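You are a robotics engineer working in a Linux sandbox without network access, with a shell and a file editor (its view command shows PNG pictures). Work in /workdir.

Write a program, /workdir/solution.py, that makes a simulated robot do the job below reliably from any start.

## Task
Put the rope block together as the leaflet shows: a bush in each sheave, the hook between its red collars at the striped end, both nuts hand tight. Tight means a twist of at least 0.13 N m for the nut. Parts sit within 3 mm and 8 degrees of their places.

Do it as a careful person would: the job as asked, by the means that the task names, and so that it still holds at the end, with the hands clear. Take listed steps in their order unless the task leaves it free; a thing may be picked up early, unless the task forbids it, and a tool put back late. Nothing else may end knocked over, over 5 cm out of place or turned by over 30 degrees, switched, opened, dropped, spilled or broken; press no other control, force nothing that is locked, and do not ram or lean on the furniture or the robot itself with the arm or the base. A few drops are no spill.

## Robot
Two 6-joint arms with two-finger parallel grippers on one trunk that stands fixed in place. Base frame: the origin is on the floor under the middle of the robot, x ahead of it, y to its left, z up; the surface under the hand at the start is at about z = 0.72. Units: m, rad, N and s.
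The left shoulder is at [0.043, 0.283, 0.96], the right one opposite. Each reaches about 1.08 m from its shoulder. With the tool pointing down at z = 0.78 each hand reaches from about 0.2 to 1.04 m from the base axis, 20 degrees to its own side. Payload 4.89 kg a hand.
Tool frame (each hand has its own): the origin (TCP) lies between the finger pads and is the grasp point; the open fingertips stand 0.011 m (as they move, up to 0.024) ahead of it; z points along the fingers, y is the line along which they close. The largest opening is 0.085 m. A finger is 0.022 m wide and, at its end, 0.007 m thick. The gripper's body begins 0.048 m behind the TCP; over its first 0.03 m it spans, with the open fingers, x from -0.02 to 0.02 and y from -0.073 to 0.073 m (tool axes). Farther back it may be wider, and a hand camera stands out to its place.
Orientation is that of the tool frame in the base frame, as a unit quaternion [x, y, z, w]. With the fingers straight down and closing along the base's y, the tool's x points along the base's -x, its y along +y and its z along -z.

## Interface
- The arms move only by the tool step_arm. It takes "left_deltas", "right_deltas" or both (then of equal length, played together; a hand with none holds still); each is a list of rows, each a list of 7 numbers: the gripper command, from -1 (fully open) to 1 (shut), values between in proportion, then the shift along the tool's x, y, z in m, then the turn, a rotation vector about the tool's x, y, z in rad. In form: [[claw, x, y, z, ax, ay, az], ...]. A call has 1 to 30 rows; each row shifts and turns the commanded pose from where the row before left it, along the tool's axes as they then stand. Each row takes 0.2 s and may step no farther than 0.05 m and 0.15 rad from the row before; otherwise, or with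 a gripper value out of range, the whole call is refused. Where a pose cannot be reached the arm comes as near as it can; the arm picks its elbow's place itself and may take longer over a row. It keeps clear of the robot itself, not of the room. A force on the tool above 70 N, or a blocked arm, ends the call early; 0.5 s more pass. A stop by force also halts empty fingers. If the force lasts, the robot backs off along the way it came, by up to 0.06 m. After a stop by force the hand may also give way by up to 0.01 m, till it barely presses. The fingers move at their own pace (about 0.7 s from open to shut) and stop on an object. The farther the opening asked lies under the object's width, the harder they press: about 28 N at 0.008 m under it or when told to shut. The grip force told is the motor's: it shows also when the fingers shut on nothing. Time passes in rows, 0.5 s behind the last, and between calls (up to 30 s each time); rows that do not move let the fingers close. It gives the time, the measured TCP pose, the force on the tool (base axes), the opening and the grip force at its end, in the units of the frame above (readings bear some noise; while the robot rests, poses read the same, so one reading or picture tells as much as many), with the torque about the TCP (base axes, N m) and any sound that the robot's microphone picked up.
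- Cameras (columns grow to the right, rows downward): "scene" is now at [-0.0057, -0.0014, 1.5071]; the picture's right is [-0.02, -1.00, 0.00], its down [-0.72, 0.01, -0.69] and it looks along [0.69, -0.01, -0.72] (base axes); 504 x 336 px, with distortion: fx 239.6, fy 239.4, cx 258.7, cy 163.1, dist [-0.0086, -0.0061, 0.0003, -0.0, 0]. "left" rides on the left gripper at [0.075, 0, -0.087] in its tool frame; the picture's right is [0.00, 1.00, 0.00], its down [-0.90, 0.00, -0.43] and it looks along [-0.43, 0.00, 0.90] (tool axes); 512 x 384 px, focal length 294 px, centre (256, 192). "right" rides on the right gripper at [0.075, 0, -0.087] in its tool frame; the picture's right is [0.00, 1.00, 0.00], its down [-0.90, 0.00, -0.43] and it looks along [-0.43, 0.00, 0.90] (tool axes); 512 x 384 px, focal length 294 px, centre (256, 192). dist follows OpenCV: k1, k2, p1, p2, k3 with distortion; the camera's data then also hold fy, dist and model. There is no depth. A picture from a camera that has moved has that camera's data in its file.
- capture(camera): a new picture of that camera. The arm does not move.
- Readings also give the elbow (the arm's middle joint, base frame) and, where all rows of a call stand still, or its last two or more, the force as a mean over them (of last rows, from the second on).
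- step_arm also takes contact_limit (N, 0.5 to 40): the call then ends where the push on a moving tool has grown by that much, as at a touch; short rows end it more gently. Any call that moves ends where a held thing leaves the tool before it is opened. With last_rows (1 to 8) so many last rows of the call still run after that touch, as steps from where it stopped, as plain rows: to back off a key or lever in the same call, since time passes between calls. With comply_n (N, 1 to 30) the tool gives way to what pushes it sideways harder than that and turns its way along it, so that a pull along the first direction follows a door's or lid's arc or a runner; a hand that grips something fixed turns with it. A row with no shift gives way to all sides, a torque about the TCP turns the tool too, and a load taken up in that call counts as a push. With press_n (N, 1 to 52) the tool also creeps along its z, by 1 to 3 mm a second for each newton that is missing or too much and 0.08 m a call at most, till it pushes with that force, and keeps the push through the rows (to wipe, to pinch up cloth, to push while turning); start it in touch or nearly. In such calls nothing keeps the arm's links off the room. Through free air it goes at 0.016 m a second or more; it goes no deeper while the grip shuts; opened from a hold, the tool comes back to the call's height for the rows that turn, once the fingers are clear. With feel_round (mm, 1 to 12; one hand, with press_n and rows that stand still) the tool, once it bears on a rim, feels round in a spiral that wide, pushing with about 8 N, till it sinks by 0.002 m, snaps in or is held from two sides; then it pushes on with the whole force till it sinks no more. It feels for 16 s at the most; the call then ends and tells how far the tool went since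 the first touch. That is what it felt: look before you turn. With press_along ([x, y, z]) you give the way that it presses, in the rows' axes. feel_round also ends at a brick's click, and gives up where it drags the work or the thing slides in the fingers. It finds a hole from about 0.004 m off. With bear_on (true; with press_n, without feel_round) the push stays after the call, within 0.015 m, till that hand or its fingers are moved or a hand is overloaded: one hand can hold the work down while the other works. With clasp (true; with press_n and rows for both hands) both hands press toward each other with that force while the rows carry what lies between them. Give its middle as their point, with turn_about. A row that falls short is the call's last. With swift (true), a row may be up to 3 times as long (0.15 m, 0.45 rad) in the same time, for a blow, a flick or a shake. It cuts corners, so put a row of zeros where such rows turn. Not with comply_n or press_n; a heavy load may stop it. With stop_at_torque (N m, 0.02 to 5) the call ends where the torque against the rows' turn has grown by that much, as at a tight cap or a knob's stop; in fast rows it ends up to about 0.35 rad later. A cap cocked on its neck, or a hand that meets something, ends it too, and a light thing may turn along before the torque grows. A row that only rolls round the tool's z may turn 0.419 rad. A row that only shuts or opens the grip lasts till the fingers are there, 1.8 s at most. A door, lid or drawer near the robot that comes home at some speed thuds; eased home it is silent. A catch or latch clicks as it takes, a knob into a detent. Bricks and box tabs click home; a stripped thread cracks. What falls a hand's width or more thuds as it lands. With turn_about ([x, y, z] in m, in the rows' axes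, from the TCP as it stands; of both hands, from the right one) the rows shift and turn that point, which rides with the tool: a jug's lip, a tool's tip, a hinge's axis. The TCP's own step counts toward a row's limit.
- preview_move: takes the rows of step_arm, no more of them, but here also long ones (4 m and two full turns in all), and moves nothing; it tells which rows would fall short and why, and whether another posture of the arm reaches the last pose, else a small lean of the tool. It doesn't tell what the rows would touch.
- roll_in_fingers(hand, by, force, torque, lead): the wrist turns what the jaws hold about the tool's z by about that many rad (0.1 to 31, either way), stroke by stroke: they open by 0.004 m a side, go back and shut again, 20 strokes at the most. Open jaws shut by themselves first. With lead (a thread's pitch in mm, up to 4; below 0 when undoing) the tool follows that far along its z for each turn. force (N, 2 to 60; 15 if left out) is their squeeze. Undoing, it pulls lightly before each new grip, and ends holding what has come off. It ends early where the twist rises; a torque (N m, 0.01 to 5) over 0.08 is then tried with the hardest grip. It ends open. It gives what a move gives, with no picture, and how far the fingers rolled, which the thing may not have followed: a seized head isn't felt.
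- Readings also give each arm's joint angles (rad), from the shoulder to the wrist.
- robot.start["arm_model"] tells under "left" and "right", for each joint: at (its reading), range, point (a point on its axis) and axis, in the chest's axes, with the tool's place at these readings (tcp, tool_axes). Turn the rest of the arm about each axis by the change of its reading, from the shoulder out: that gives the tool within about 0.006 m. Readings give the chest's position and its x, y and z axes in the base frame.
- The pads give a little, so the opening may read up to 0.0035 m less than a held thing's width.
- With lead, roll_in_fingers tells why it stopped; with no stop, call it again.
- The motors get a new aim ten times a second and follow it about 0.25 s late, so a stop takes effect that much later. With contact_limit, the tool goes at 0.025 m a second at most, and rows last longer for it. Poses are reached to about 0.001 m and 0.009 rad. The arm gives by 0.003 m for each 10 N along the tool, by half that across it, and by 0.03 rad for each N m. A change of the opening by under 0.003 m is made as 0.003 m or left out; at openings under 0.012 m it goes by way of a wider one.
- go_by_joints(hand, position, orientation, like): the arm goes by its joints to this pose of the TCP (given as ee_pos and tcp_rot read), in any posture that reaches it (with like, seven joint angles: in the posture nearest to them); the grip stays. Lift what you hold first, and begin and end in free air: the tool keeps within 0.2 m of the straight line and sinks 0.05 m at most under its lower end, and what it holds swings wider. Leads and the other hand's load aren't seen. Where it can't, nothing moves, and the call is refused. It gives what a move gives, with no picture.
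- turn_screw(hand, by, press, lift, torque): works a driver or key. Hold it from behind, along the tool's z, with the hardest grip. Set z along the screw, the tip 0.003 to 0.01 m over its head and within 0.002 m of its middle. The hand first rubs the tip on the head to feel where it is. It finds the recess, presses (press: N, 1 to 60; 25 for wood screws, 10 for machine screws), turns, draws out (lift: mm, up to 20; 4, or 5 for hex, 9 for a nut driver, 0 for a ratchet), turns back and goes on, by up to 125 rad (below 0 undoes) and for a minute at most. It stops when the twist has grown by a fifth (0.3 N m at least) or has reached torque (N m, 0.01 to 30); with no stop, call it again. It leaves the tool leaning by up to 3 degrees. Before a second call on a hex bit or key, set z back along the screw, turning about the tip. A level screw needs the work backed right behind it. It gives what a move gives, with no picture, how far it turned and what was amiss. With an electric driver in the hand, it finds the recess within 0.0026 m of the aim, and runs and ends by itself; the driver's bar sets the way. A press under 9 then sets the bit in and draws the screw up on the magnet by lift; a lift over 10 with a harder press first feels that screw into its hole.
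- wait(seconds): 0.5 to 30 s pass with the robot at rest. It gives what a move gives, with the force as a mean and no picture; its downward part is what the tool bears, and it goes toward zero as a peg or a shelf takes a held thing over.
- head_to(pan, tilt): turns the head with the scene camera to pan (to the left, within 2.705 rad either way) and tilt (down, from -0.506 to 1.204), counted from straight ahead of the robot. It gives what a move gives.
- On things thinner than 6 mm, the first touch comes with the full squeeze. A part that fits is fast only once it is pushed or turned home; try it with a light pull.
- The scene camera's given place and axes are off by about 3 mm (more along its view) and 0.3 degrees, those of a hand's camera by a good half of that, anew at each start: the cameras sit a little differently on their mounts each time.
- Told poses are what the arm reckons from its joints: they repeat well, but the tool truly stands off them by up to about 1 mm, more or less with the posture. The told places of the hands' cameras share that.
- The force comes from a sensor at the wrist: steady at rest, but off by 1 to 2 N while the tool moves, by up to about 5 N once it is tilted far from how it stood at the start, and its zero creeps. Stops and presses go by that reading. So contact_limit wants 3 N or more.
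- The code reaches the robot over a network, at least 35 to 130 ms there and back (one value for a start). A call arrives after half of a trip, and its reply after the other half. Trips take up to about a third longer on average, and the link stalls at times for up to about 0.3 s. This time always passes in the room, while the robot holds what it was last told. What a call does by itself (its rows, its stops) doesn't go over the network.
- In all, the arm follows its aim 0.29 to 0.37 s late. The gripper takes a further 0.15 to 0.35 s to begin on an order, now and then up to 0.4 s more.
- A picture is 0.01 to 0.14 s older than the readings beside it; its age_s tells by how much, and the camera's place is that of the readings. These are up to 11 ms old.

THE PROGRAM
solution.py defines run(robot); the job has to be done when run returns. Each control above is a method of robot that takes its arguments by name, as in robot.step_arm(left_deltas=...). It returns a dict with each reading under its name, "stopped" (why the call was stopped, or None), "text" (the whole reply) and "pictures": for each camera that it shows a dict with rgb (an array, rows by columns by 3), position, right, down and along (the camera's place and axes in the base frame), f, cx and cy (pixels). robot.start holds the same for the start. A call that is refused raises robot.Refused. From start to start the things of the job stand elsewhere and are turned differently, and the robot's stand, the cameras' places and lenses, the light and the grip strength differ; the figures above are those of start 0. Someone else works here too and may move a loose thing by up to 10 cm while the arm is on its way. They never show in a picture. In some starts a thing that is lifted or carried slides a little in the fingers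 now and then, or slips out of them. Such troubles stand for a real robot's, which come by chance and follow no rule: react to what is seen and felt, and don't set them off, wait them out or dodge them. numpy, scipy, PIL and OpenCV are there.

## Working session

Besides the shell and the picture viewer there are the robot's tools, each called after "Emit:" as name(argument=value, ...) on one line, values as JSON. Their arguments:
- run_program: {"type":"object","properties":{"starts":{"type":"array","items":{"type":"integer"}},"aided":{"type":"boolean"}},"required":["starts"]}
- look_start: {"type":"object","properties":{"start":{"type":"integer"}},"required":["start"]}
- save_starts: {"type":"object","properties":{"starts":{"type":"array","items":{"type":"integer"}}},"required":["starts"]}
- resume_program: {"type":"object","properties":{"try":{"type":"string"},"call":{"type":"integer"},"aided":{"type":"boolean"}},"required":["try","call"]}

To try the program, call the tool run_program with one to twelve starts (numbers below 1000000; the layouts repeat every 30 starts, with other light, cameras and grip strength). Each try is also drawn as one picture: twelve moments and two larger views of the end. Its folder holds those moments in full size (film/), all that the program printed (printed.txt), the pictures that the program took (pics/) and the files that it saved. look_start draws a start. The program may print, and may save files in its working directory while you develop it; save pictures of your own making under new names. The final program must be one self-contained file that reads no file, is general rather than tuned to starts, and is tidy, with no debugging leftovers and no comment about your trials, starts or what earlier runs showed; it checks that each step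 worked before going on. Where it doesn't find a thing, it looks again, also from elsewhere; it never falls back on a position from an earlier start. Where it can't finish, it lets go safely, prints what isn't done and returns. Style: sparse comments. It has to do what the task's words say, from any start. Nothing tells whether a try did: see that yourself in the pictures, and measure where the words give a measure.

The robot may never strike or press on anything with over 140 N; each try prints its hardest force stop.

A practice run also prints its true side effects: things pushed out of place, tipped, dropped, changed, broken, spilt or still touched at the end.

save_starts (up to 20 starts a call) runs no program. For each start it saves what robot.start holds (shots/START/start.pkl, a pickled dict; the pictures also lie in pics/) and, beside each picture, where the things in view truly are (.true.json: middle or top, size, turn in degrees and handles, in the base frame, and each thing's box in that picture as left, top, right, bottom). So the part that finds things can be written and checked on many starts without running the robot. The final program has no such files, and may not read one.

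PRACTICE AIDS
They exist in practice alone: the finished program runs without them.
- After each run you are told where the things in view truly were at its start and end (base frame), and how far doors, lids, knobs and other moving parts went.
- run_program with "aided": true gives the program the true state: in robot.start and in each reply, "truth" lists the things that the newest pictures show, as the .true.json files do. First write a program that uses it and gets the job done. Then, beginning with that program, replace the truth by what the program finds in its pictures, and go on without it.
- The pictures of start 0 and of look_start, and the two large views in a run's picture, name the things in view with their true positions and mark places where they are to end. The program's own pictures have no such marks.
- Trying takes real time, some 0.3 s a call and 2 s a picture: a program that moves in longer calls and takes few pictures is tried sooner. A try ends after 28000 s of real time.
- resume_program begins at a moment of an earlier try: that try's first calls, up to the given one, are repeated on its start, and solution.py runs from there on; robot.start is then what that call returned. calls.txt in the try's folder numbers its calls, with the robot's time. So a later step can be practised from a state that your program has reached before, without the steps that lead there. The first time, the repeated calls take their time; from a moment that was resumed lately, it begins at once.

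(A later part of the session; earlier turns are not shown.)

```bash
cd /workdir/dev && sed -n 1,400p p4_task.py
```

```text
# ---------------------------------------------------------------- the table

KINDS = (FRONT, PLATE, SHEAVE, HOOK, COLLAR, BUSH, SPACER, NUT)


class Part:
    def __init__(self, shape, T, score=1.0, distance=1.0):
        self.shape, self.T, self.score, self.distance = shape, T, score, distance

    @classmethod
    def seen(cls, fit):
        return cls(fit.shape, fit.T, fit.match * fit.seen * min(1.0, fit.colour() / 0.7),
                   np.linalg.norm(fit.T[:3, 3] - fit.view.eye) / fit.seen)

    def update(self, new):
        self.score = max(self.score, new.score)
        if new.distance < 1.25 * self.distance or apart(new.T, self.T) > 0.012:
            turned = yaw_of(new.T) - yaw_of(self.T)
            back = wrap(turned, self.shape.period) - turned if self.shape.period else -turned
            self.T, self.distance = new.T @ pose(yaw=back), new.distance

    def outline(self):
        return carry(self.T, level(self.shape.around, 0))


class Bench:
    """What is known of the table: loose parts, the rest, bare wood, and the leaflet behind."""

    CELL = 0.005
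    X, Y = np.arange(0.35, 1.2, CELL), np.arange(-0.75, 0.75, CELL)

    def __init__(self):
        self.parts, self.rest = [], None
        self.cells = np.dstack(np.meshgrid(self.X, self.Y, indexing='ij'))
        self.bare = np.zeros(self.cells.shape[:2], bool)
        self.front = np.full(len(self.Y), 0.9)

    def map(self, view):
        pixels = view.project(np.dstack([self.cells, np.full(self.bare.shape, view.table)]))
        self.bare |= sample(view.colours['table'], pixels) > 0.6
        bare = ndimage.binary_opening(self.bare, iterations=2)
        labels, _ = ndimage.label(~bare & (self.X[:, None] > 0.85))
        behind = np.isin(labels, labels[-1][labels[-1] > 0])
        behind = ndimage.binary_opening(np.pad(behind, 6, 'edge'), np.ones((9, 9)))[6:-6, 6:-6]
        self.front = ndimage.minimum_filter1d(self.X[np.where(behind.any(0), behind.argmax(0), -1)], 5)

    def note(self, view, fits, others=()):
        """Takes in the parts found in a view, and forgets those that have plainly gone."""
        for old in list(self.parts):
            if not any(overlap(old, fit) for fit in fits) and view.edges(old.shape, old.T, others)[2] > 0.9:
                seen = view.share(old.shape.colour, old.shape.face, old.shape.height / 2, old.T, others)
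                if seen is not None and seen < 0.15:
                    self.parts.remove(old)
        for new in map(Part.seen, fits):
            rivals = [old for old in self.parts if overlap(old, new)]
            same = [old for old in rivals if old.shape is new.shape]
            if same:
                same[0].update(new)
            elif all(old.score < new.score for old in rivals):
                self.parts = [old for old in self.parts if old not in rivals] + [new]
        if self.rest:
            self.parts = [p for p in self.parts if p.shape in REST_UNDER or not overlap(p, self.rest)]

    def forget(self, part):
        self.parts = [p for p in self.parts if p is not part]

    def forget_under(self, things):
        self.parts = [p for p in self.parts if not any(overlap(p, Part(*thing)) for thing in things)]

    def place_rest(self, table):
        for shape, offset in REST_UNDER.items():
            for part in self.best(shape, 1):
                if self.rest is None and part.T[2, 3] > table + REST.height / 2:
                    self.rest = Part(REST, at_height(part.T @ offset, table))

    def best(self, shape, count):
        return sorted((p for p in self.parts if p.shape is shape), key=lambda p: -p.score)[:count]

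    def from_leaflet(self, points, table):
        front = np.interp(points[:, 1], self.Y, self.front)
        rise = points[:, 2] - table
        return np.maximum(0.94 * (front + 0.3 * rise - points[:, 0]), rise - 0.275).min()


def distance_to(things, points):
    return min([1.0] + [shape.distance(carry(inv(T), points)).min() for shape, T in things])


# ---------------------------------------------------------------- getting about and looking

class Site:
    """The two hands over the table, and the block as far as it is built."""

    def __init__(self, robot):
        self.rig, self.bench = Rig(robot), Bench()
        self.hands = self.rig.hands
        self.block, self.done = None, 0

    def seat(self, step):
        return self.block @ pose((step[1], 0, step[2]))

    def stack(self, but=None):
        return [(step[0], self.seat(step)) for step in STEPS[:self.done] if step is not but]

    def built(self, but=None):
        return [] if self.block is None else [(BACK, self.block), *self.stack(but)]

    def frame(self):
        """The model by which the block is found."""
        return CLOSED if FRONT_STEP in STEPS[:self.done] else BACK

    def obstacles(self, but=None):
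        things = [p for p in self.bench.parts if p is not but]
        if self.bench.rest and not (but and but.shape in REST_UNDER):
            things.append(self.bench.rest)
        return [(p.shape, p.T) for p in things] + self.built()

    def clearance(self, hand, tool, gap, things=()):
        points = carry(tool, hand_points(gap))
        near = [(shape, T) for shape, T in things if apart(T, tool) < 0.25]
        return min(self.bench.from_leaflet(points, hand.table), distance_to(near, points))

    def travel_height(self, hand):
        below = fingertips(0.02)
        if hand.load:
            below = max(below, Part(hand.load, hand.held).outline()[:, 2].max())
        return hand.table + 0.08 + below

    def travel(self, hand, goal):
        """Up, over everything on the table, and on to a pose; the other hand makes room."""
        for other in self.hands:
            if other is not hand:
                self.park(other)
        self.cross(hand, goal)

    def rise(self, hand):
        if hand.aim[2, 3] < self.travel_height(hand) - 3 * MM:
            hand.go(at_height(hand.aim, self.travel_height(hand)), 0.02)

    def cross(self, hand, goal):
        self.rise(hand)
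        over = at_height(goal, max(goal[2, 3], self.travel_height(hand)))
        points = hand_points(hand.gap)
        if hand.load:
            points = np.vstack([points, Part(hand.load, hand.held).outline()])
        room = [self.bench.from_leaflet(carry(T, points), hand.table) for T in hand.between(hand.aim, over, 16)]
        if min(room) < min(0.02, room[0] - 2 * MM, room[-1] - 2 * MM):
            for T in (hand.aim, over):
                if T[0, 3] > 0.76:
                    hand.go(shifted(T, (0.75 - T[0, 3], 0, 0)))
        hand.go(over)
        if over[2, 3] > goal[2, 3] + MM:
            hand.go(goal)

    def park(self, hand):
        place = tool_down((0.48, np.sign(hand.shoulder[1]) * 0.48, hand.table + 0.28))
        if np.linalg.norm((hand.aim - place)[:3, 3]) > 0.02:
            self.cross(hand, place)

    def vantage(self, hand, point, yaw, height, lean=0.0):
        """A free pose within reach from which the camera sees this point."""
        for slope in (-0.2, -0.1, 0.0, 0.1):
            goal = hand.facing(point, yaw, height, lean, slope)
            goal[2, 3] = max(goal[2, 3], self.travel_height(hand))
            if hand.spare(goal) > 0 and self.clearance(hand, goal, hand.gap) > 0.01:
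                return goal
        return None

    def observe(self, hand):
        view = hand.look()
        shapes = KINDS if self.block is not None else (BACK, *KINDS)
        self.bench.note(view, detect_all(view, shapes, self.built()), self.built())
        self.bench.forget_under(self.built())
        return view

    def survey(self, height, shift):
        """Looks over the whole table with both hands."""
        for hand, columns in zip(self.hands, ((0.42, 0.14), (-0.38, -0.12))):
            hand.open_to(hand.WIDEST)
            for x, y in ((0.56, columns[0]), (0.77, columns[0]), (0.77, columns[1]), (0.56, columns[1])):
                self.travel(hand, tool_down((x, y + shift, hand.table + height)))
                self.bench.map(self.observe(hand))
        self.bench.place_rest(self.hands[0].table)
        if self.block is None and self.bench.best(BACK, 1):
            self.block = self.bench.best(BACK, 1)[0].T
            self.bench.parts = [p for p in self.bench.parts if p.shape is not BACK]

    def needed(self, shape):
        return sum(step[0] is shape for step in STEPS[self.done:])

    def missing(self):
        lost = [shape for shape in KINDS if len(self.bench.best(shape, 9)) < self.needed(shape)]
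        return lost + [BACK] * (self.block is None)

    def look_round(self, hand, point):
        """Looks at the table round a point from well above."""
        hand.open_to(hand.WIDEST)
        goal = self.vantage(hand, np.append(point[:2], hand.table), hand.bearing(point), 0.3)
        if goal is not None:
            self.travel(hand, goal)
            return self.observe(hand)
        return None

    def find_parts(self, shape):
        for height, shift in ((0.28, 0.0), (0.22, 0.08), (0.22, -0.08)):
            if self.missing():
                self.survey(height, shift)
        if self.block is None:
            raise Trouble('the back cheek is not to be seen')
        if not self.bench.best(shape, 1):
            raise Trouble(f'no {shape.name} is to be seen')

    def fit_block(self, view, held=()):
        """Finds the back cheek near where it last stood."""
        start = pose((*self.block[:2, 3], view.table), yaw_of(self.block))
        for radius, spread in ((5 * MM, 0.03), (14 * MM, 0.2)):
            fit = settle(view, self.frame(), start, radius, [*self.stack(), *held], spread, lying_flat(0.6 * MM))
            if fit.match > 0.6 and fit.seen > 0.1:
                self.block = fit.T
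                return fit
        return None

    def calibrate(self, hand):
        """Works out how the camera sits on the hand from several views of the back cheek."""
        hand.open_to(hand.WIDEST)
        fits = []
        for turn, lean, height in ((0, 0, 0.27), (-1.4, 0, 0.21), (0, 0.3, 0.24), (1.4, 0, 0.21), (0, -0.3, 0.2)):
            middle = carry(self.block, BACK.middle)
            goal = self.vantage(hand, middle, hand.bearing(middle) + turn, height, lean)
            if goal is None:
                continue
            self.travel(hand, goal)
            view = hand.look()
            fit = self.fit_block(view) or self.spot_block(view)
            if fit and fit.seen > 0.4:
                fits = [f for f in fits if apart(f.T, fit.T) < 0.01] + [fit]
        if len(fits) < 3:
            return

        def unpack(v):
            block = fits[0].T @ pose(v[6:9] * (0.02, 0.02, 0), v[9] * 0.2)
            return (hand.mount @ pose(v[:3] * 2.5 * MM, turn=v[3:6] * 0.003),
                    at_height(block, hand.table + v[8] * 0.5 * MM))

        def misses(v):
            mount, block = unpack(v)
            out = [v]
            for fit, wobble in zip(fits, v[10:].reshape(-1, 3)):
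                points, found, normals, trust = fit.pairs
                pixels = fit.view.project(carry(block, points), shifted(fit.view.told @ mount, wobble * 0.25 * MM))
                out.append(((pixels - found) * normals).sum(1) * trust)
            return np.concatenate(out)

        solved = least_squares(misses, np.zeros(10 + 3 * len(fits))).x
        if np.abs(solved[10:]).max() < 5:
            hand.mount, self.block = unpack(solved)
            hand.table, hand.calibrated = self.block[2, 3], True

    def spot_block(self, view):
        """Finds the block by its colours, a hand's width or so from where it last stood."""
        things = [(shape, inv(self.block) @ T) for shape, T in self.built() if shape is not HOOK]
        pins = np.array([(x, 0, top - 3 * MM) for x, top in PIN_TOP.items() if x != AXLE])
        patches = [(pins, 'grey', 0.1), (level(BACK.around[:40], 0), 'blue', -0.5)]
        for i, (shape, T) in enumerate(things):
            faces = [(shape.face[:30], shape.colour, np.sqrt(shape.area / BACK.area))]
            if shape.stripe is not None:
                faces.append((shape.band, 'gold', 0.3))
            for xy, colour, weight in faces:
                points = carry(T, level(xy, shape.height))
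                bare = np.ones(len(points), bool)
                for upper, U in things[i + 1:]:
                    bare &= upper.outside(carry(inv(U), points)[:, :2]) > 2 * MM
                if bare.any():
                    patches.append((points[bare], colour, weight * bare.mean()))
        old, self.block = self.block, by_colour(view, patches, self.block[:3, 3], 0.13)
        fit = self.fit_block(view)
        if fit is None or (pin_share(view, fit.T) or 0.0) < 0.25:
            self.block = old
            return None
        self.bench.forget_under(self.built())
        return fit

    def find_block(self):
        middle = carry(self.block, BACK.middle)
        for turn, hand in itertools.product((0, 0.9, -0.9), self.nearest_first(middle)):
            goal = self.vantage(hand, middle, hand.bearing(middle) + turn, 0.33)
            if goal is not None:
                hand.open_to(hand.WIDEST)
                self.travel(hand, goal)
                view = hand.look()
                if self.fit_block(view) or self.spot_block(view):
                    return
        raise Trouble('the block is not to be seen')

    def nearest_first(self, point):
        return sorted(self.hands, key=lambda hand: np.linalg.norm((hand.aim[:3, 3] - point)[:2]))


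# ---------------------------------------------------------------- the job

# Twists in N m: a nut that has come down, and a tight one. The last is for a block that turns along.
SNUG, TIGHT = 0.11, (0.22, 0.2, 0.17)


class BlockMoved(Trouble):
    pass


def open_width(shape):
    return min(shape.pinch + 0.014, Hand.WIDEST)


def grip_on(shape, turn, on_table=True):
    """A tool pose that grips a part, in the part's frame."""
    tips = {SHEAVE: 1.5, NUT: 3.0}.get(shape, 2.0)
    if shape in REST_UNDER:
        tips = -0.2 if on_table else -4.0
    return shape.handle @ tool_down((0, 0, tips * MM + fingertips(shape.pinch)), turn)


def at_yaw(seat, grip, yaw):
    """The tool pose of this yaw that puts a round part, so gripped, on its seat."""
    return seat @ pose(yaw=yaw - yaw_of(seat) - tool_yaw(grip)) @ grip


def on_flats(start, yaw):
    """The yaw at or just after start at which the jaws meet a nut's flats as they do at yaw."""
    return start + 0.1 - (start + 0.1 - yaw) % NUT.period


def mouths(step):
    """How high over its seat a part meets the ends of what it goes over."""
    shape, pin, height = step
    if shape is SHEAVE:
        return [BUSH.height]
    return [PIN_TOP[x] - height for x in ((PLAIN, AXLE) if shape in REST_UNDER else (pin,))]


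class Job(Site):
    def __init__(self, robot):
        super().__init__(robot)
        self.begun, self.taken, self.tight = False, None, []

    # -- choosing grips and places

    def grips(self, hand, part):
        """The tool poses in a part's frame by which this hand can take it, each with its merit."""
        shape, things = part.shape, self.obstacles(part)
        for turn in np.arange(0, TURN - 0.01, min(shape.period, TURN / 2) or TURN / 24):
            grip = grip_on(shape, turn, part.T[2, 3] < hand.table + REST.height / 2)
            merit = self.ease(hand, part.T @ grip, shape, things)
            if merit is not None:
                yield grip, merit - turn * (shape is HOOK)

    def ease(self, hand, tool, shape, things=()):
        """How easy a pose is for a hand that is open round this part; None if it cannot be."""
        spare = min(hand.spare(tool), hand.spare(shifted(tool, 0.08 * UP)))
        room = self.clearance(hand, tool, open_width(shape), things) if spare > 0 else 0.0
        if room < 1.5 * MM:
            return None
        return min(room, 0.012) / 0.006 + min(spare, 0.04) / 0.04 - 0.3 * abs(hand.twist(tool))

    def setting(self, hand, step, grip):
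        """The best tool pose that seats a part held in this grip, with its merit; or None."""
        shape, seat = step[0], self.seat(step)
        if shape.period == TURN:
            goals = [seat @ grip]
        elif shape is NUT:
            stroke = self.stroke(hand, seat @ grip)
            goals = [at_yaw(seat, grip, stroke[0])] if stroke else []
        else:
            goals = [at_yaw(seat, grip, yaw_of(seat) + turn) for turn in (0, np.pi)]
        options = [(goal, merit) for goal in goals if (merit := self.ease(hand, goal, shape)) is not None]
        return max(options, key=lambda option: option[1], default=None)

    def stroke(self, hand, tool):
        """The yaw at which the longest free turn of a nut begins, and its length."""
        place = tool[:3, 3]
        for stroke in (2 * NUT.period, NUT.period):
            for middle in sorted(np.arange(-8, 9) * 0.25, key=abs):
                yaws = hand.bearing(place) + middle + np.linspace(stroke / 2, -stroke / 2 - 0.2, 9)
                if all(hand.spare(T) > 0 and self.clearance(hand, T, open_width(NUT)) > 6 * MM
                       for T in (tool_down(place, yaw) for yaw in yaws)):
                    return yaws[0], stroke
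        return None

    def plan(self, step, parts):
        """The best hand, part and grip that lead straight to this step's seat."""
        plans = []
        for hand, part in itertools.product(self.hands, parts):
            grips = sorted(self.grips(hand, part), key=lambda option: -option[1])
            for grip, merit in grips[:2 if part.shape.period == TURN else 1]:
                if setting := self.setting(hand, step, grip):
                    plans.append((merit + setting[1] + 3 * hand.calibrated, hand, part, grip))
        return max(plans, key=lambda plan: plan[0])[1:] if plans else None

    def free_places(self, hand, shape, grip, but=None):
        """Poses on the bare table where this hand can put a part down, the handiest first."""
        bench, things = self.bench, self.obstacles(but)
        if self.block is not None:
```

```bash
cd /workdir/dev && sed -n 400,760p p4_task.py; cat dbg.py; cat ed.py vz.py last.sh
```

```text
        if self.block is not None:
            things.append((HOOK, self.seat(HOOK_STEP)))
        bare = ndimage.distance_transform_edt(bench.bare) * bench.CELL
        cells = bench.cells[::6, ::6][bare[::6, ::6] > 0.04]
        cells = cells[(cells[:, 0] > 0.48) & (cells[:, 0] < 0.82) & (np.abs(cells[:, 1]) < 0.5)]
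        for x, y in sorted(cells, key=lambda cell: np.hypot(cell[0] - 0.62, cell[1])):
            for turn in (0, 0.8, -0.8, 1.6, -1.6, 2.4, -2.4)[:7 if shape.period == TURN else 1]:
                spot = pose((x, y, hand.table), hand.bearing(np.array([x, y])) + turn - tool_yaw(grip))
                place = Part(shape, spot @ pose(-shape.middle))
                if (distance_to(things, place.outline()) > 0.025
                        and self.ease(hand, place.T @ grip, shape, things) is not None):
                    yield place

    # -- taking a part and putting it down

    def refit(self, hand, view, part, least_colour=0.3):
        """Makes sure that a part still lies where it was seen."""
        z = hand.table + REST.height * (part.T[2, 3] > hand.table + REST.height / 2)
        slack = lying_flat(0.1 * MM if hand.calibrated else 2 * MM)
        fit = settle(view, part.shape, at_height(part.T, z), 7 * MM, self.built(), slack=slack)
        if fit.match < 0.5 or fit.colour() < least_colour:
            self.bench.forget(part)
            raise Trouble(f'the {part.shape.name} is not where it was')
        part.T = at_height(fit.T, z)
        return fit

    def take(self, hand, part, grip):
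        shape = part.shape
        hand.open_to(hand.WIDEST)
        self.travel(hand, at_height(part.T @ grip, self.travel_height(hand)))
        self.refit(hand, self.observe(hand), part)
        if self.ease(hand, part.T @ grip, shape, self.obstacles(part)) is None:
            raise Trouble(f'there is no room for this grip on the {shape.name}')
        hand.open_to(open_width(shape))
        hand.reach_down(shifted(part.T @ grip, 0.024 * UP))
        self.refit(hand, hand.look(), part)
        hand.reach_down(part.T @ grip)
        hand.close_on(shape)
        view = hand.look()
        hand.match = self.refit(hand, view, part, 0.0).match
        held = inv(view.tool) @ part.T
        if np.linalg.norm((held @ shape.handle)[:2, 3]) > 4 * MM:
            raise Trouble(f'the {shape.name} is not well between the fingers')
        self.bench.forget(part)
        hand.load, hand.held, self.taken = shape, held, part

    def put_down(self, hand, place):
        goal = place.T @ inv(hand.held)
        goal = tool_down(goal[:3, 3], tool_yaw(goal))
        self.travel(hand, at_height(goal, self.travel_height(hand)))
        hand.lower(goal[2, 3] + 0.016)
        hand.lower(goal[2, 3] - MM, 2 * MM)
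        hand.let_go()
        self.bench.parts.append(place)
        self.rise(hand)

    def shift(self, parts, suits):
        """Carries one of these parts to a free place that suits."""
        options = [(merit, hand, part, grip) for hand in self.hands for part in parts
                   for grip, merit in sorted(self.grips(hand, part), key=lambda option: -option[1])[:2]]
        for _, hand, part, grip in sorted(options, key=lambda option: -option[0]):
            for place in itertools.islice(self.free_places(hand, part.shape, grip, part), 60):
                if suits(place):
                    self.take(hand, part, grip)
                    return self.put_down(hand, place)
        raise Trouble(f'the {parts[0].shape.name} is out of reach')

    # -- putting it on

    def block_vantage(self, hand, goal):
        """The pose near a goal from which the hand sees most of the block."""
        best, best_merit = at_height(goal, self.travel_height(hand)), -np.inf
        for dx in (0, -0.025, 0.025, -0.05, 0.05, -0.075, -0.1):
            for dy in (0, -0.05, 0.05, -0.08, 0.08):
                T = at_height(goal @ pose((dx, dy, 0)), self.travel_height(hand) + 0.01)
                held = [(hand.load, T @ hand.held)] if hand.load else []
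                if hand.spare(T) < 0 or self.clearance(hand, T, hand.gap) < 0.01:
                    continue
                merit = hand.would_see(T).edges(self.frame(), self.block, held)[2] - 2 * np.hypot(dx, 1.5 * dy)
                if merit > best_merit:
                    best, best_merit = T, merit
        return best

    def fit_load(self, hand, view):
        """Finds how the part lies in the fingers now."""
        shape, start = hand.load, view.tool @ hand.held
        fit = settle(view, shape, start, 1.5 * MM, spread=0.02, slack=(MM, MM, 0.1 * MM, 0.005, 0.005, 0.02))
        if fit.match < hand.match - 0.2 or apart(fit.T, start) > MM:
            slack = 2 * MM, 2 * MM, 1.5 * MM, 0.02, 0.02, 0.05
            fit = max((settle(view, shape, shifted(start, -drop * MM * UP), 3 * MM, slack=slack)
                       for drop in (0, 2, 4)), key=lambda f: f.merit)
            if fit.match < 0.6 or start[2, 3] - fit.T[2, 3] > 3.5 * MM or tilt_of(fit.T) > 0.035:
                raise Trouble(f'the {shape.name} has slid in the fingers')
        hand.held = inv(view.tool) @ fit.T
        return fit

    def goal_for(self, hand, step):
        setting = self.setting(hand, step, inv(hand.held))
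        if setting is None:
            raise Trouble(f'the {step[0].name} cannot be put on in this grip')
        goal = tool_down(setting[0][:3, 3], tool_yaw(setting[0]))
        return shifted(goal, (self.seat(step) - goal @ hand.held)[:3, 3])

    def line_up(self, hand, step):
        """Measures the held part against the block in one picture; gives the pose that seats it."""
        self.travel(hand, self.block_vantage(hand, self.goal_for(hand, step)))
        view = hand.look()
        held = self.fit_load(hand, view)
        if not self.fit_block(view, [(held.shape, held.T)]):
            raise BlockMoved('the block is not where it was')
        return self.goal_for(hand, step)

    def enter(self, hand, z):
        """Gets the held part past the end of a pin, which it meets with the tool at the height z."""
        free = hand.rest()[2]
        for radius in (1.0, 1.5, 2.0, 2.5, 3.0, None):
            touched = hand.lower(z - 3 * MM, MM, 3.0)
            if not touched and hand.rest()[2] - free < 1.5:
                return True
            if radius is None or hand.tool[2, 3] > z + 3 * MM:
                return False
            hand.rub(radius * MM, 1.5 * MM * touched)

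    def put_on(self, hand, step):
        shape = step[0]
        for _ in range(3):
            goal = self.line_up(hand, step)
            z = goal[2, 3]
            self.travel(hand, at_height(goal, self.travel_height(hand)))
            for i, mouth in enumerate(mouths(step)):
                if hand.lower(z + mouth + 3 * MM):
                    break
                if i == 0:
                    hand.home_in(goal, 0.06 * (shape.period == TURN))
                if not self.enter(hand, z + mouth):
                    break
            else:
                if shape is NUT:
                    return hand.lower(z, MM, 3.0)
                for _ in range(4):
                    if not hand.lower(z + 3 * MM, 3 * MM):
                        break
                    hand.rub(MM, 0.0)
                hand.lower(z - MM, MM)
                if hand.tool[2, 3] < z + 2 * MM:
                    return hand.let_go()
        raise Trouble(f'the {shape.name} does not go on')

    # -- parts that are on their pins

    def hold_for(self, step):
        """The hand that best reaches a part in its seat, and its tool pose there."""
        grips = [grip_on(step[0], turn, False) for turn in (0, np.pi)]
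        options = [(setting[1] + 3 * hand.calibrated - 20 * apart(hand.aim, setting[0]), hand, setting[0])
                   for hand in self.hands for grip in grips if (setting := self.setting(hand, step, grip))]
        if not options:
            raise Trouble(f'the place of the {step[0].name} is out of reach')
        return max(options, key=lambda option: option[0])[1:]

    def on_pin(self, step):
        """The pose in which a picture shows this step's part on its pin; None if it does not."""
        shape = step[0]
        hand, tool = self.hold_for(step)
        self.rise(hand)
        hand.open_to(hand.WIDEST)
        self.travel(hand, at_height(tool, self.travel_height(hand) + 0.02))
        view = hand.look()
        if not self.fit_block(view, [(shape, self.seat(step))]):
            raise BlockMoved('the block is not where it was')
        others = self.built(but=step)
        if shape is HOOK:
            offsets = [pose(yaw=yaw) @ pose(turn=(0, droop, 0))
                       for yaw in np.arange(-0.8, 0.8, 0.025) for droop in (0, 0.085)]
        else:
            offsets = [pose(rise * UP, yaw) for rise in np.arange(0, 0.013, 0.002)
                       for yaw in (np.arange(6) * TURN / 36 if shape is NUT else [0.0])]
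        start = search(view, shape, [self.seat(step) @ T for T in offsets], MM, others)
        fit = Fit(view, shape, start, (0.4 * MM, 0.4 * MM, 2 * MM, 0.03, 0.03, 0.1), others)
        return fit.T if fit.match > 0.5 and fit.colour() > 0.3 else None

    def take_hold(self, step, T):
        """Grips a part that is on its pin in the pose T."""
        shape = step[0]
        hand, tool = self.hold_for(step)
        if shape is NUT:
            yaw = on_flats(hand.heading(tool), tool_yaw(T @ grip_on(NUT, 0)))
            tool = tool_down(T[:3, 3] + (tool - self.seat(step))[:3, 3], yaw)
        else:
            tool = T @ inv(self.seat(step)) @ tool
            tool = tool_down(tool[:3, 3], tool_yaw(tool))
        hand.open_to(open_width(shape))
        self.travel(hand, at_height(tool, self.travel_height(hand)))
        hand.reach_down(tool)
        hand.close_on(shape)
        return hand

    def screw_on(self, hand, step, leave=0.0):
        """Runs the gripped nut down stroke by stroke, till this much is left or it is snug."""
        seated = self.seat(step) @ grip_on(NUT, 0)
        start, stroke = self.stroke(hand, seated) or (hand.heading(hand.aim), NUT.period)
        place = hand.aim[:3, 3].copy()
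        for _ in range(int(55 / stroke)):
            snug = hand.roll(stroke, SNUG)
            place[2] = max(place[2] - PITCH * stroke / TURN, seated[2, 3])
            hand.go(tool_down(place, on_flats(start, hand.heading(hand.tool))))
            if snug or place[2] - seated[2, 3] < leave:
                return
        raise Trouble('the nut does not come down')

    def find_hook(self):
        """The hook's pose on its pin, and how far it has swung out of line."""
        T = self.on_pin(HOOK_STEP)
        if T is None:
            raise Trouble('the hook is not to be seen on its pin')
        return T, wrap(yaw_of(T) - yaw_of(self.block))

    def point_hook(self):
        """Swivels the hook into line with the cheeks while the nuts are still loose."""
        for _ in range(3):
            T, swing = self.find_hook()
            if abs(swing) < 0.04:
                return
            hand = self.take_hold(HOOK_STEP, T)
            eye = pose(T[:3, 3])
            hand.follow([eye @ pose(yaw=-s * swing) @ inv(eye) @ hand.aim for s in np.linspace(0, 1, 12)])
            hand.let_go()

    # -- the steps in their order

    def in_the_way(self, part, step, goal):
        thing = [(part.shape, part.T)]
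        under = step[0] is HOOK and distance_to(thing, Part(HOOK, at_height(self.seat(step), 0)).outline()) < 0.01
        return under or distance_to(thing, carry(goal, hand_points(open_width(step[0])))) < 1.5 * MM

    def fetch(self, step):
        """Takes a part for this step, first moving what is out of reach or in the way."""
        shape = step[0]
        for _ in range(5):
            self.find_parts(shape)
            parts = self.bench.best(shape, self.needed(shape))
            plan = self.plan(step, parts)
            if plan is None:
                self.shift(parts, lambda place: self.plan(step, [place]))
                continue
            hand, part, grip = plan
            goal = self.setting(hand, step, grip)[0]
            blocking = [p for p in self.bench.parts if p is not part and self.in_the_way(p, step, goal)]
            if not blocking:
                self.take(hand, part, grip)
                return hand
            self.shift(blocking[:1], lambda place: not self.in_the_way(place, step, goal))
        raise Trouble(f'no {shape.name} can be fetched')

    def seated(self, step, T, play=5.5 * MM):
        return T is not None and T[2, 3] < self.seat(step)[2, 3] + play and tilt_of(T) < 0.15

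    def do(self, step):
        """Carries out one step of the leaflet, from wherever an earlier go left it."""
        shape = step[0]
        T = self.on_pin(step) if self.begun else None
        if T is None:
            hand = self.fetch(step)
            self.begun = True
            self.put_on(hand, step)
        elif shape is NUT:
            hand = self.take_hold(step, T)
        elif not self.seated(step, T):
            hand = self.take_hold(step, T)
            hand.lower((self.seat(step) @ inv(T) @ hand.tool)[2, 3], MM, 8.0)
            hand.let_go()
        if shape is NUT:
            self.screw_on(hand, step, leave=2.5 * MM)
        if not self.seated(step, self.on_pin(step), (8 if shape is NUT else 5.5) * MM):
            raise Trouble(f'the {shape.name} is not in its place')
        self.done, self.begun = self.done + 1, False

    def make_tight(self, step):
        for twist in TIGHT:
            T = self.on_pin(step)
            if T is None:
                raise Trouble('the nut is not to be seen on its pin')
            hand = self.take_hold(step, at_height(T, max(T[2, 3] - MM, self.seat(step)[2, 3])))
            self.screw_on(hand, step)
            if hand.roll(0.3, twist) and self.seated(step, self.on_pin(step), 4.5 * MM):
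                return self.tight.append(step)
        raise Trouble('the nut does not get tight')

    def free_hands(self):
        for hand in self.hands:
            if hand.load:
                self.put_down(hand, self.taken)
            hand.let_go()
            self.rise(hand)

    def recover(self, trouble):
        """Frees both hands and looks round where they were at work."""
        busy = [(hand, hand.aim[:3, 3].copy()) for hand in self.hands if hand.aim[2, 3] < hand.table + 0.2]
        self.free_hands()
        if isinstance(trouble, BlockMoved):
            self.find_block()
        for hand, where in busy:
            if self.missing():
                self.look_round(hand, where)

    def persist(self, action, *arguments):
        """Does something, and after a mishap looks at the table and does it again."""
        trouble = None
        for go in range(9):
            try:
                if trouble:
                    print(f'Looking again: {trouble}.')
                    self.recover(trouble)
                if go in (3, 6):
                    self.bench.parts = []
                return action(*arguments)
            except Trouble as new:
                trouble = new
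        raise trouble

    def get_ready(self):
        self.find_parts(STEPS[0][0])
        for hand in self.hands * 2:
            if not hand.calibrated:
                self.calibrate(hand)

    def work(self):
        self.persist(self.get_ready)
        for step in STEPS:
            self.persist(self.do, step)
        self.persist(self.point_hook)
        for step in NUT_STEPS:
            self.persist(self.make_tight, step)

    def stand_back(self):
        self.free_hands()
        for hand in self.hands:
            self.park(hand)

    def left_to_do(self):
        names = [f'putting on the {step[0].name}' for step in STEPS[self.done:]]
        return names + ['tightening a nut'] * (len(NUT_STEPS) - len(self.tight))


def run(robot):
    job = Job(robot)
    try:
        job.work()
        print('The rope block is put together and both nuts are hand tight.')
    except Exception as error:
        print(f'Stopped: {error}. Not done: {", ".join(job.left_to_do())}.')
    for _ in range(3):
        try:
            return job.stand_back()
        except Trouble as trouble:
            print(f'The hands are not clear yet: {trouble}.')
# ---- development hooks
import pickle as _pk, os as _os, traceback as _tb, functools as _ft
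np.set_printoptions(precision=2, suppress=True, linewidth=200)
_N = {'calls': 0, 'fits': [], 'view': None}
_SH = {s.name: s for s in (BACK, REST, *KINDS)}
_LOG = open('log.txt', 'w', buffering=1)
def _log(*a): print('[%d %.0fs]' % (_N['calls'], _N['job'].rig.now['t']), *a, file=_LOG)
def _say(*a): _log(*a); print('[%d]' % _N['calls'], *a)
_call = Rig.call
def _counted(self, control, **kw):
    _N['calls'] += 1
    out = _call(self, control, **kw)
    if out and control != 'capture' and 'as much as was asked' not in out: _log('   stopped: %s' % out[:250])
    snd = [l for l in self.now.get('text', '').split('\n') if 'sound' in l or 'heard' in l]
    if snd: _say('  ', snd)
    return out
Rig.call = _counted
_look = Hand.look
def _saved_look(self):
    v = _look(self)
    v.number = _N['calls']; v.truth = self.rig.now.get('truth'); v.drawn = []
    job = _N.get('job')
    _pk.dump(dict(pic=self.picture, told=v.told, mount=self.mount, tool=v.tool, gap=self.gap, table=self.table, side=self.side, truth=v.truth, calibrated=self.calibrated,
                  load=self.load and (self.load.name, self.held), block=job.block, done=job.done, parts=[(p.shape.name, p.T) for p in job.bench.parts]), open('v%04d.pkl' % v.number, 'wb'))
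    return v
Hand.look = _saved_look
_init = Fit.__init__
def _fit_init(self, *a, **k):
    _init(self, *a, **k); _N['fit'] = self
Fit.__init__ = _fit_init
_TN = {'bush': 'bronze bush', 'spacer': 'long spacer', 'collar': 'hook collar', 'block': 'back cheek'}
_OFF = {'back cheek': (8, 0, 30), 'front cheek': (8, 0, 2), 'middle plate': (-17, 0, 2), 'hook': (42, 2, 7), 'block': (8, 0, 30)}
def _err(fit):
    tr = getattr(fit.view, 'truth', None)
    if not tr: return ''
    c = carry(fit.T, np.array(_OFF.get(fit.shape.name, (0, 0, fit.shape.height * 500))) * MM)
    c2 = [t for t in tr if t['name'] == _TN.get(fit.shape.name, fit.shape.name)]
    if not c2: return 'no truth'
    t = min(c2, key=lambda t: np.linalg.norm(c - t['centre']))
    return 'err %s tilt %s' % (np.round((c - t['centre']) * 1000, 1), t['tilt']) + (' dyaw %.1f' % np.degrees(wrap(yaw_of(fit.T) - np.radians(t['yaw']), fit.shape.period)) if fit.shape.period else '')
def _desc(f): return '%s m%.2f s%.2f c%.2f at %s %.1f %s' % (f.shape.name, f.match, f.seen, f.colour(), np.round(f.T[:3, 3] * 1000, 1), np.degrees(yaw_of(f.T)), _err(f))
def _wrap(cls, name, before=None, after=None):
    old = getattr(cls, name, None)
    if old is None: return
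    @_ft.wraps(old)
    def new(self, *a, **k):
        ctx = before(self, *a, **k) if before else None
        try: out = old(self, *a, **k)
        except Trouble as t:
            if after: after(self, ctx, t, *a, **k)
            raise
        if after: after(self, ctx, out, *a, **k)
        return out
    setattr(cls, name, new)
class _P(_pk.Pickler):
    def persistent_id(self, o):
        if isinstance(o, Shape): return o.name
def _checkpoint(self, *a):
    _log('=== step', self.done, STEPS[min(self.done, 12)][0].name)
    b = self.bench
    st = dict(job={k: v for k, v in vars(self).items() if k not in ('rig', 'bench', 'hands', 'taken', 'tight')}, parts=[dict(vars(p)) for p in b.parts], rest=b.rest and dict(vars(b.rest)), bare=b.bare, front=b.front,
              hands=[{k: v for k, v in vars(h).items() if k != 'rig'} for h in self.hands], calls=_N['calls'], arm_model=self.rig.now['arm_model'])
    _P(open('s%04d.pkl' % _N['calls'], 'wb')).dump(st)
_wrap(Job, 'do', _checkpoint)
_wrap(Job, 'refit', None, lambda s, c, o, *a: _log('  refit', _desc(_N['fit'])))
_wrap(Job, 'take', lambda s, h, p, g: _log('take', p.shape.name, h.side, np.round(p.T[:3, 3] * 1000), 'twist %.0f' % np.degrees(h.twist(p.T @ g)), 'spare %.3f' % h.spare(p.T @ g)), lambda s, c, o, h, *a: _log('  gap', h.gap))
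_wrap(Job, 'fit_load', lambda s, h, v: h.held.copy(), lambda s, c, o, h, v: _log('  held', _desc(o if isinstance(o, Fit) else _N['fit']), 'moved', (h.held - c)[:3, 3] * 1000, 'tilt %.1f' % np.degrees(tilt_of(h.held)), 'gap', h.gap))
_wrap(Site, 'fit_block', None, lambda s, c, o, *a, **k: _log('  block', 'OK' if o else 'FAILED', _desc(_N['fit'])))
_wrap(Job, 'on_pin', None, lambda s, c, o, step: _log('  on_pin', 'YES' if isinstance(o, np.ndarray) else 'NO', _desc(_N['fit']), 'off', (inv(s.seat(step)) @ _N['fit'].T)[:3, 3] * 1000, 'tilt %.1f swing %.1f' % (np.degrees(tilt_of(_N['fit'].T)), np.degrees(wrap(yaw_of(_N['fit'].T) - yaw_of(s.block))))))
_wrap(Site, 'calibrate', None, lambda s, c, o, h: _log('calibrated', h.side, h.calibrated, 'table %.1f' % (h.table * 1000), h.mount[:3, 3] * 1000))
_wrap(Site, 'survey', None, lambda s, c, o, *a: _log('survey', a, 'missing', [m.name for m in s.missing()], [(p.shape.name, round(p.score, 2), np.round(p.T[:2, 3] * 1000).tolist()) for p in s.bench.parts if p.score < 0.6 or p not in s.bench.best(p.shape, s.needed(p.shape))]))
_wrap(Hand, 'lower', None, lambda s, c, o, z, *a, **k: _log('  lower', o, 'left %.1f' % ((s.tool[2, 3] - z) * 1000), 'xy', (s.tool - s.aim)[:2, 3] * 1000, s.reading('wrist_force')))
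_wrap(Hand, 'rub', lambda s, *a: s.tool, lambda s, c, o, r, p: _log('  rub', s.load and s.load.name, r * 1000, (s.tool - c)[:3, 3] * 1000, s.reading('wrist_force')))
_wrap(Hand, 'rest', None, lambda s, c, o: _log('  rest', o, 'z %.1f' % (s.tool[2, 3] * 1000)))
_wrap(Hand, 'home_in', lambda s, g, l: (_N['calls'], (s.tool - g)[:2, 3] * 1000), lambda s, c, o, g, l: _log('  home', c[1], '->', (s.tool - g)[:2, 3] * 1000, 'dyaw %.2f' % np.degrees(wrap(tool_yaw(s.tool) - tool_yaw(g))), 'n', _N['calls'] - c[0]))
_wrap(Hand, 'roll', lambda s, *a: (s.tool, s.rig.now['t']), lambda s, c, o, by, tw: _log('  roll %.2f %.2f' % (by, tw), o, 'from %.0f by %.1f' % (np.degrees(s.twist(c[0])), np.degrees(s.heading(s.tool) - s.heading(c[0]))), 'dt %.1f' % (s.rig.now['t'] - c[1]), 'z %.1f' % (s.tool[2, 3] * 1000), (s.tool - c[0])[:3, 3] * 1000, s.rig.now.get('strokes'), s.gap))
_wrap(Site, 'spot_block', None, lambda s, c, o, v: _say('spot_block', bool(o)))
_wrap(Job, 'take_hold', lambda s, step, T: _log('take_hold', step[0].name))
_wrap(Job, 'point_hook', _checkpoint)
_wrap(Job, 'shift', lambda s, parts, f: _say('shift', parts[0].shape.name))
_tinit = Trouble.__init__
def _trouble_init(self, *a): _tinit(self, *a); _log('TROUBLE', *a); print('[%d]' % _N['calls'], end=' ')
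Trouble.__init__ = _trouble_init
class _U(_pk.Unpickler):
    def persistent_load(self, n): return _SH[n]
def _part(d):
    p = Part.__new__(Part); vars(p).update(d); return p
def _resume(robot, path):
    st = _U(open(path, 'rb')).load()
    robot.start = dict(robot.start, arm_model=st['arm_model'], pictures={h['side']: h['picture'] for h in st['hands']})
    job = Job(robot); vars(job).update(st['job'])
    job.bench.bare, job.bench.front = st['bare'], st['front']
    job.bench.parts = [_part(d) for d in st['parts']]; job.bench.rest = st['rest'] and _part(st['rest'])
    for h, d in zip(job.hands, st['hands']): vars(h).update(d)
    _N['calls'] = st['calls']; _N['job'] = job
    return job
_jinit = Job.__init__
def _job_init(self, robot): _N['job'] = self; _jinit(self, robot)
Job.__init__ = _job_init
_work = Job.work
def _traced(self):
    try: _work(self)
    except Trouble: raise
    except Exception: _say(_tb.format_exc()); raise
Job.work = _traced
_wrap(Job, 'make_tight', _checkpoint)
_run = run
def run(robot):
    _run(robot); job = _N['job']
    _say('END done', job.done)
def sub(path, old, new):
    s = open(path).read()
    assert s.count(old) == 1, (path, s.count(old), old)
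    open(path, 'w').write(s.replace(old, new))
def between(path, a, b, new):
    s = open(path).read()
    assert s.count(a) == 1, (a, s.count(a))
    i = s.index(a); j = s.index(b, i + 1)
    open(path, 'w').write(s[:i] + new + s[j:])
import sys,glob
exec(open('p1_shapes.py').read()+open('p2_vision.py').read())
from util import *
SH={s.name:s for s in (REST,BACK,FRONT,PLATE,SHEAVE,BUSH,SPACER,COLLAR,NUT,HOOK)}
def vload(f):
    d=load(f); v=View(d['pic'],d['told'] if 'told' in d else told_place(d['pic']),d['mount'],d['tool'],d['gap'],d['table']); v.d=d; return v
def zoom(v,fits,c=None,half=45,scale=6,gamma=0.6):
    if c is None: c=v.project(carry(fits[0].T,fits[0].shape.middle+UP*fits[0].shape.height/2))
    x0,y0=int(c[0]-half),int(c[1]-half)
    M=np.array([[1/scale,0,x0+0.5/scale-0.5],[0,1/scale,y0+0.5/scale-0.5]])
    im=cv2.warpAffine(v.rgb,M,(2*half*scale,2*half*scale),flags=cv2.INTER_CUBIC|cv2.WARP_INVERSE_MAP)
    im=(255*(np.clip(im,0,255)/255)**gamma).astype(np.uint8)
    for f in fits:
        if not hasattr(f,'pairs'): continue
        uv=(v.project(carry(f.T,f.pairs[0]))-(x0,y0)+0.5)*scale-0.5
        for (u,w),c in zip(uv,f.pairs[3]): cv2.circle(im,(int(round(u)),int(round(w))),1,(0,255,0) if c>0.5 else (255,0,255),-1)
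    return im
#!/bin/bash
cd /workdir; d=$(ls -d runs/*_start$1 runs/*_start$1_* 2>/dev/null| sort | tail -1); echo $d; cat $d/printed.txt | cut -c1-${2:-260}
```

```bash
cd /workdir && ls; ls shots/12 shots/12/pics; ls runs | tail -30; cat dev/util.py; python3 - <<'E'
import cv2,numpy as np,glob
ims=[cv2.imread(sorted(glob.glob(f'shots/{s}/pics/*scene.png'))[0]) for s in (12,0,5,19,23,27)]
cv2.imwrite('/tmp/sc.png',np.vstack([np.hstack(ims[:3]),np.hstack(ims[3:])]))
E
```

```text
dev
pics
runs
shots
solution.py
start0
shots/12:
pics
start.pkl

shots/12/pics:
000_left.json
000_left.png
000_left.true.json
000_right.json
000_right.png
000_right.true.json
000_scene.json
000_scene.png
000_scene.true.json
009_start0
010_start0
011_start0
012_start0
013_start0
013_start11
013_start17
013_start22
014_start0
015_start0
016_start0
016_start22
017_start1
017_start10
017_start12
017_start13
017_start2
017_start3
017_start4
017_start5
017_start6
017_start7
017_start8
017_start9
018_start13
019_start13
020_start13
021_start6
022_start6
023_start1
import numpy as np, cv2, pickle
def load(f): return pickle.load(open(f,'rb'))
def proj(pic,P):
    d=np.asarray(P)-pic['position']
    z=d@pic['along']
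    return np.stack([pic['cx']+pic['f']*(d@pic['right'])/z, pic['cy']+pic['f']*(d@pic['down'])/z],-1)
def rect(pic,c,yaw,w,h,res=0.0002,grid=0.01):
    xs=np.arange(-w/2,w/2+1e-9,res); ys=np.arange(h/2,-h/2-1e-9,-res)
    X,Y=np.meshgrid(xs,ys); ca,sa=np.cos(np.radians(yaw)),np.sin(np.radians(yaw))
    P=np.stack([c[0]+ca*X-sa*Y,c[1]+sa*X+ca*Y,np.full_like(X,c[2])],-1)
    uv=(proj(pic,P)-0.5).astype(np.float32)
    im=cv2.remap(pic['rgb'],uv[...,0],uv[...,1],cv2.INTER_CUBIC)
    im=np.clip(255*(im/255.)**0.7,0,255).astype(np.uint8)
    if grid:
        for gx in np.arange(-int(w/2/grid),int(w/2/grid)+1)*grid:
            for gy in np.arange(-int(h/2/grid),int(h/2/grid)+1)*grid:
                cv2.circle(im,(int(round((gx+w/2)/res)),int(round((h/2-gy)/res))),1,(255,0,255) if abs(gx)+abs(gy)>1e-6 else (0,255,0),-1)
    return im
def tile(ims,out,cols):
    h=max(i.shape[0] for i in ims); w=max(i.shape[1] for i in ims)
    W=np.zeros((h*((len(ims)+cols-1)//cols),w*cols,3),np.uint8)
    for i,m in enumerate(ims): W[h*(i//cols):h*(i//cols)+m.shape[0],w*(i%cols):w*(i%cols)+m.shape[1]]=m
    cv2.imwrite(out,W[...,::-1])
```

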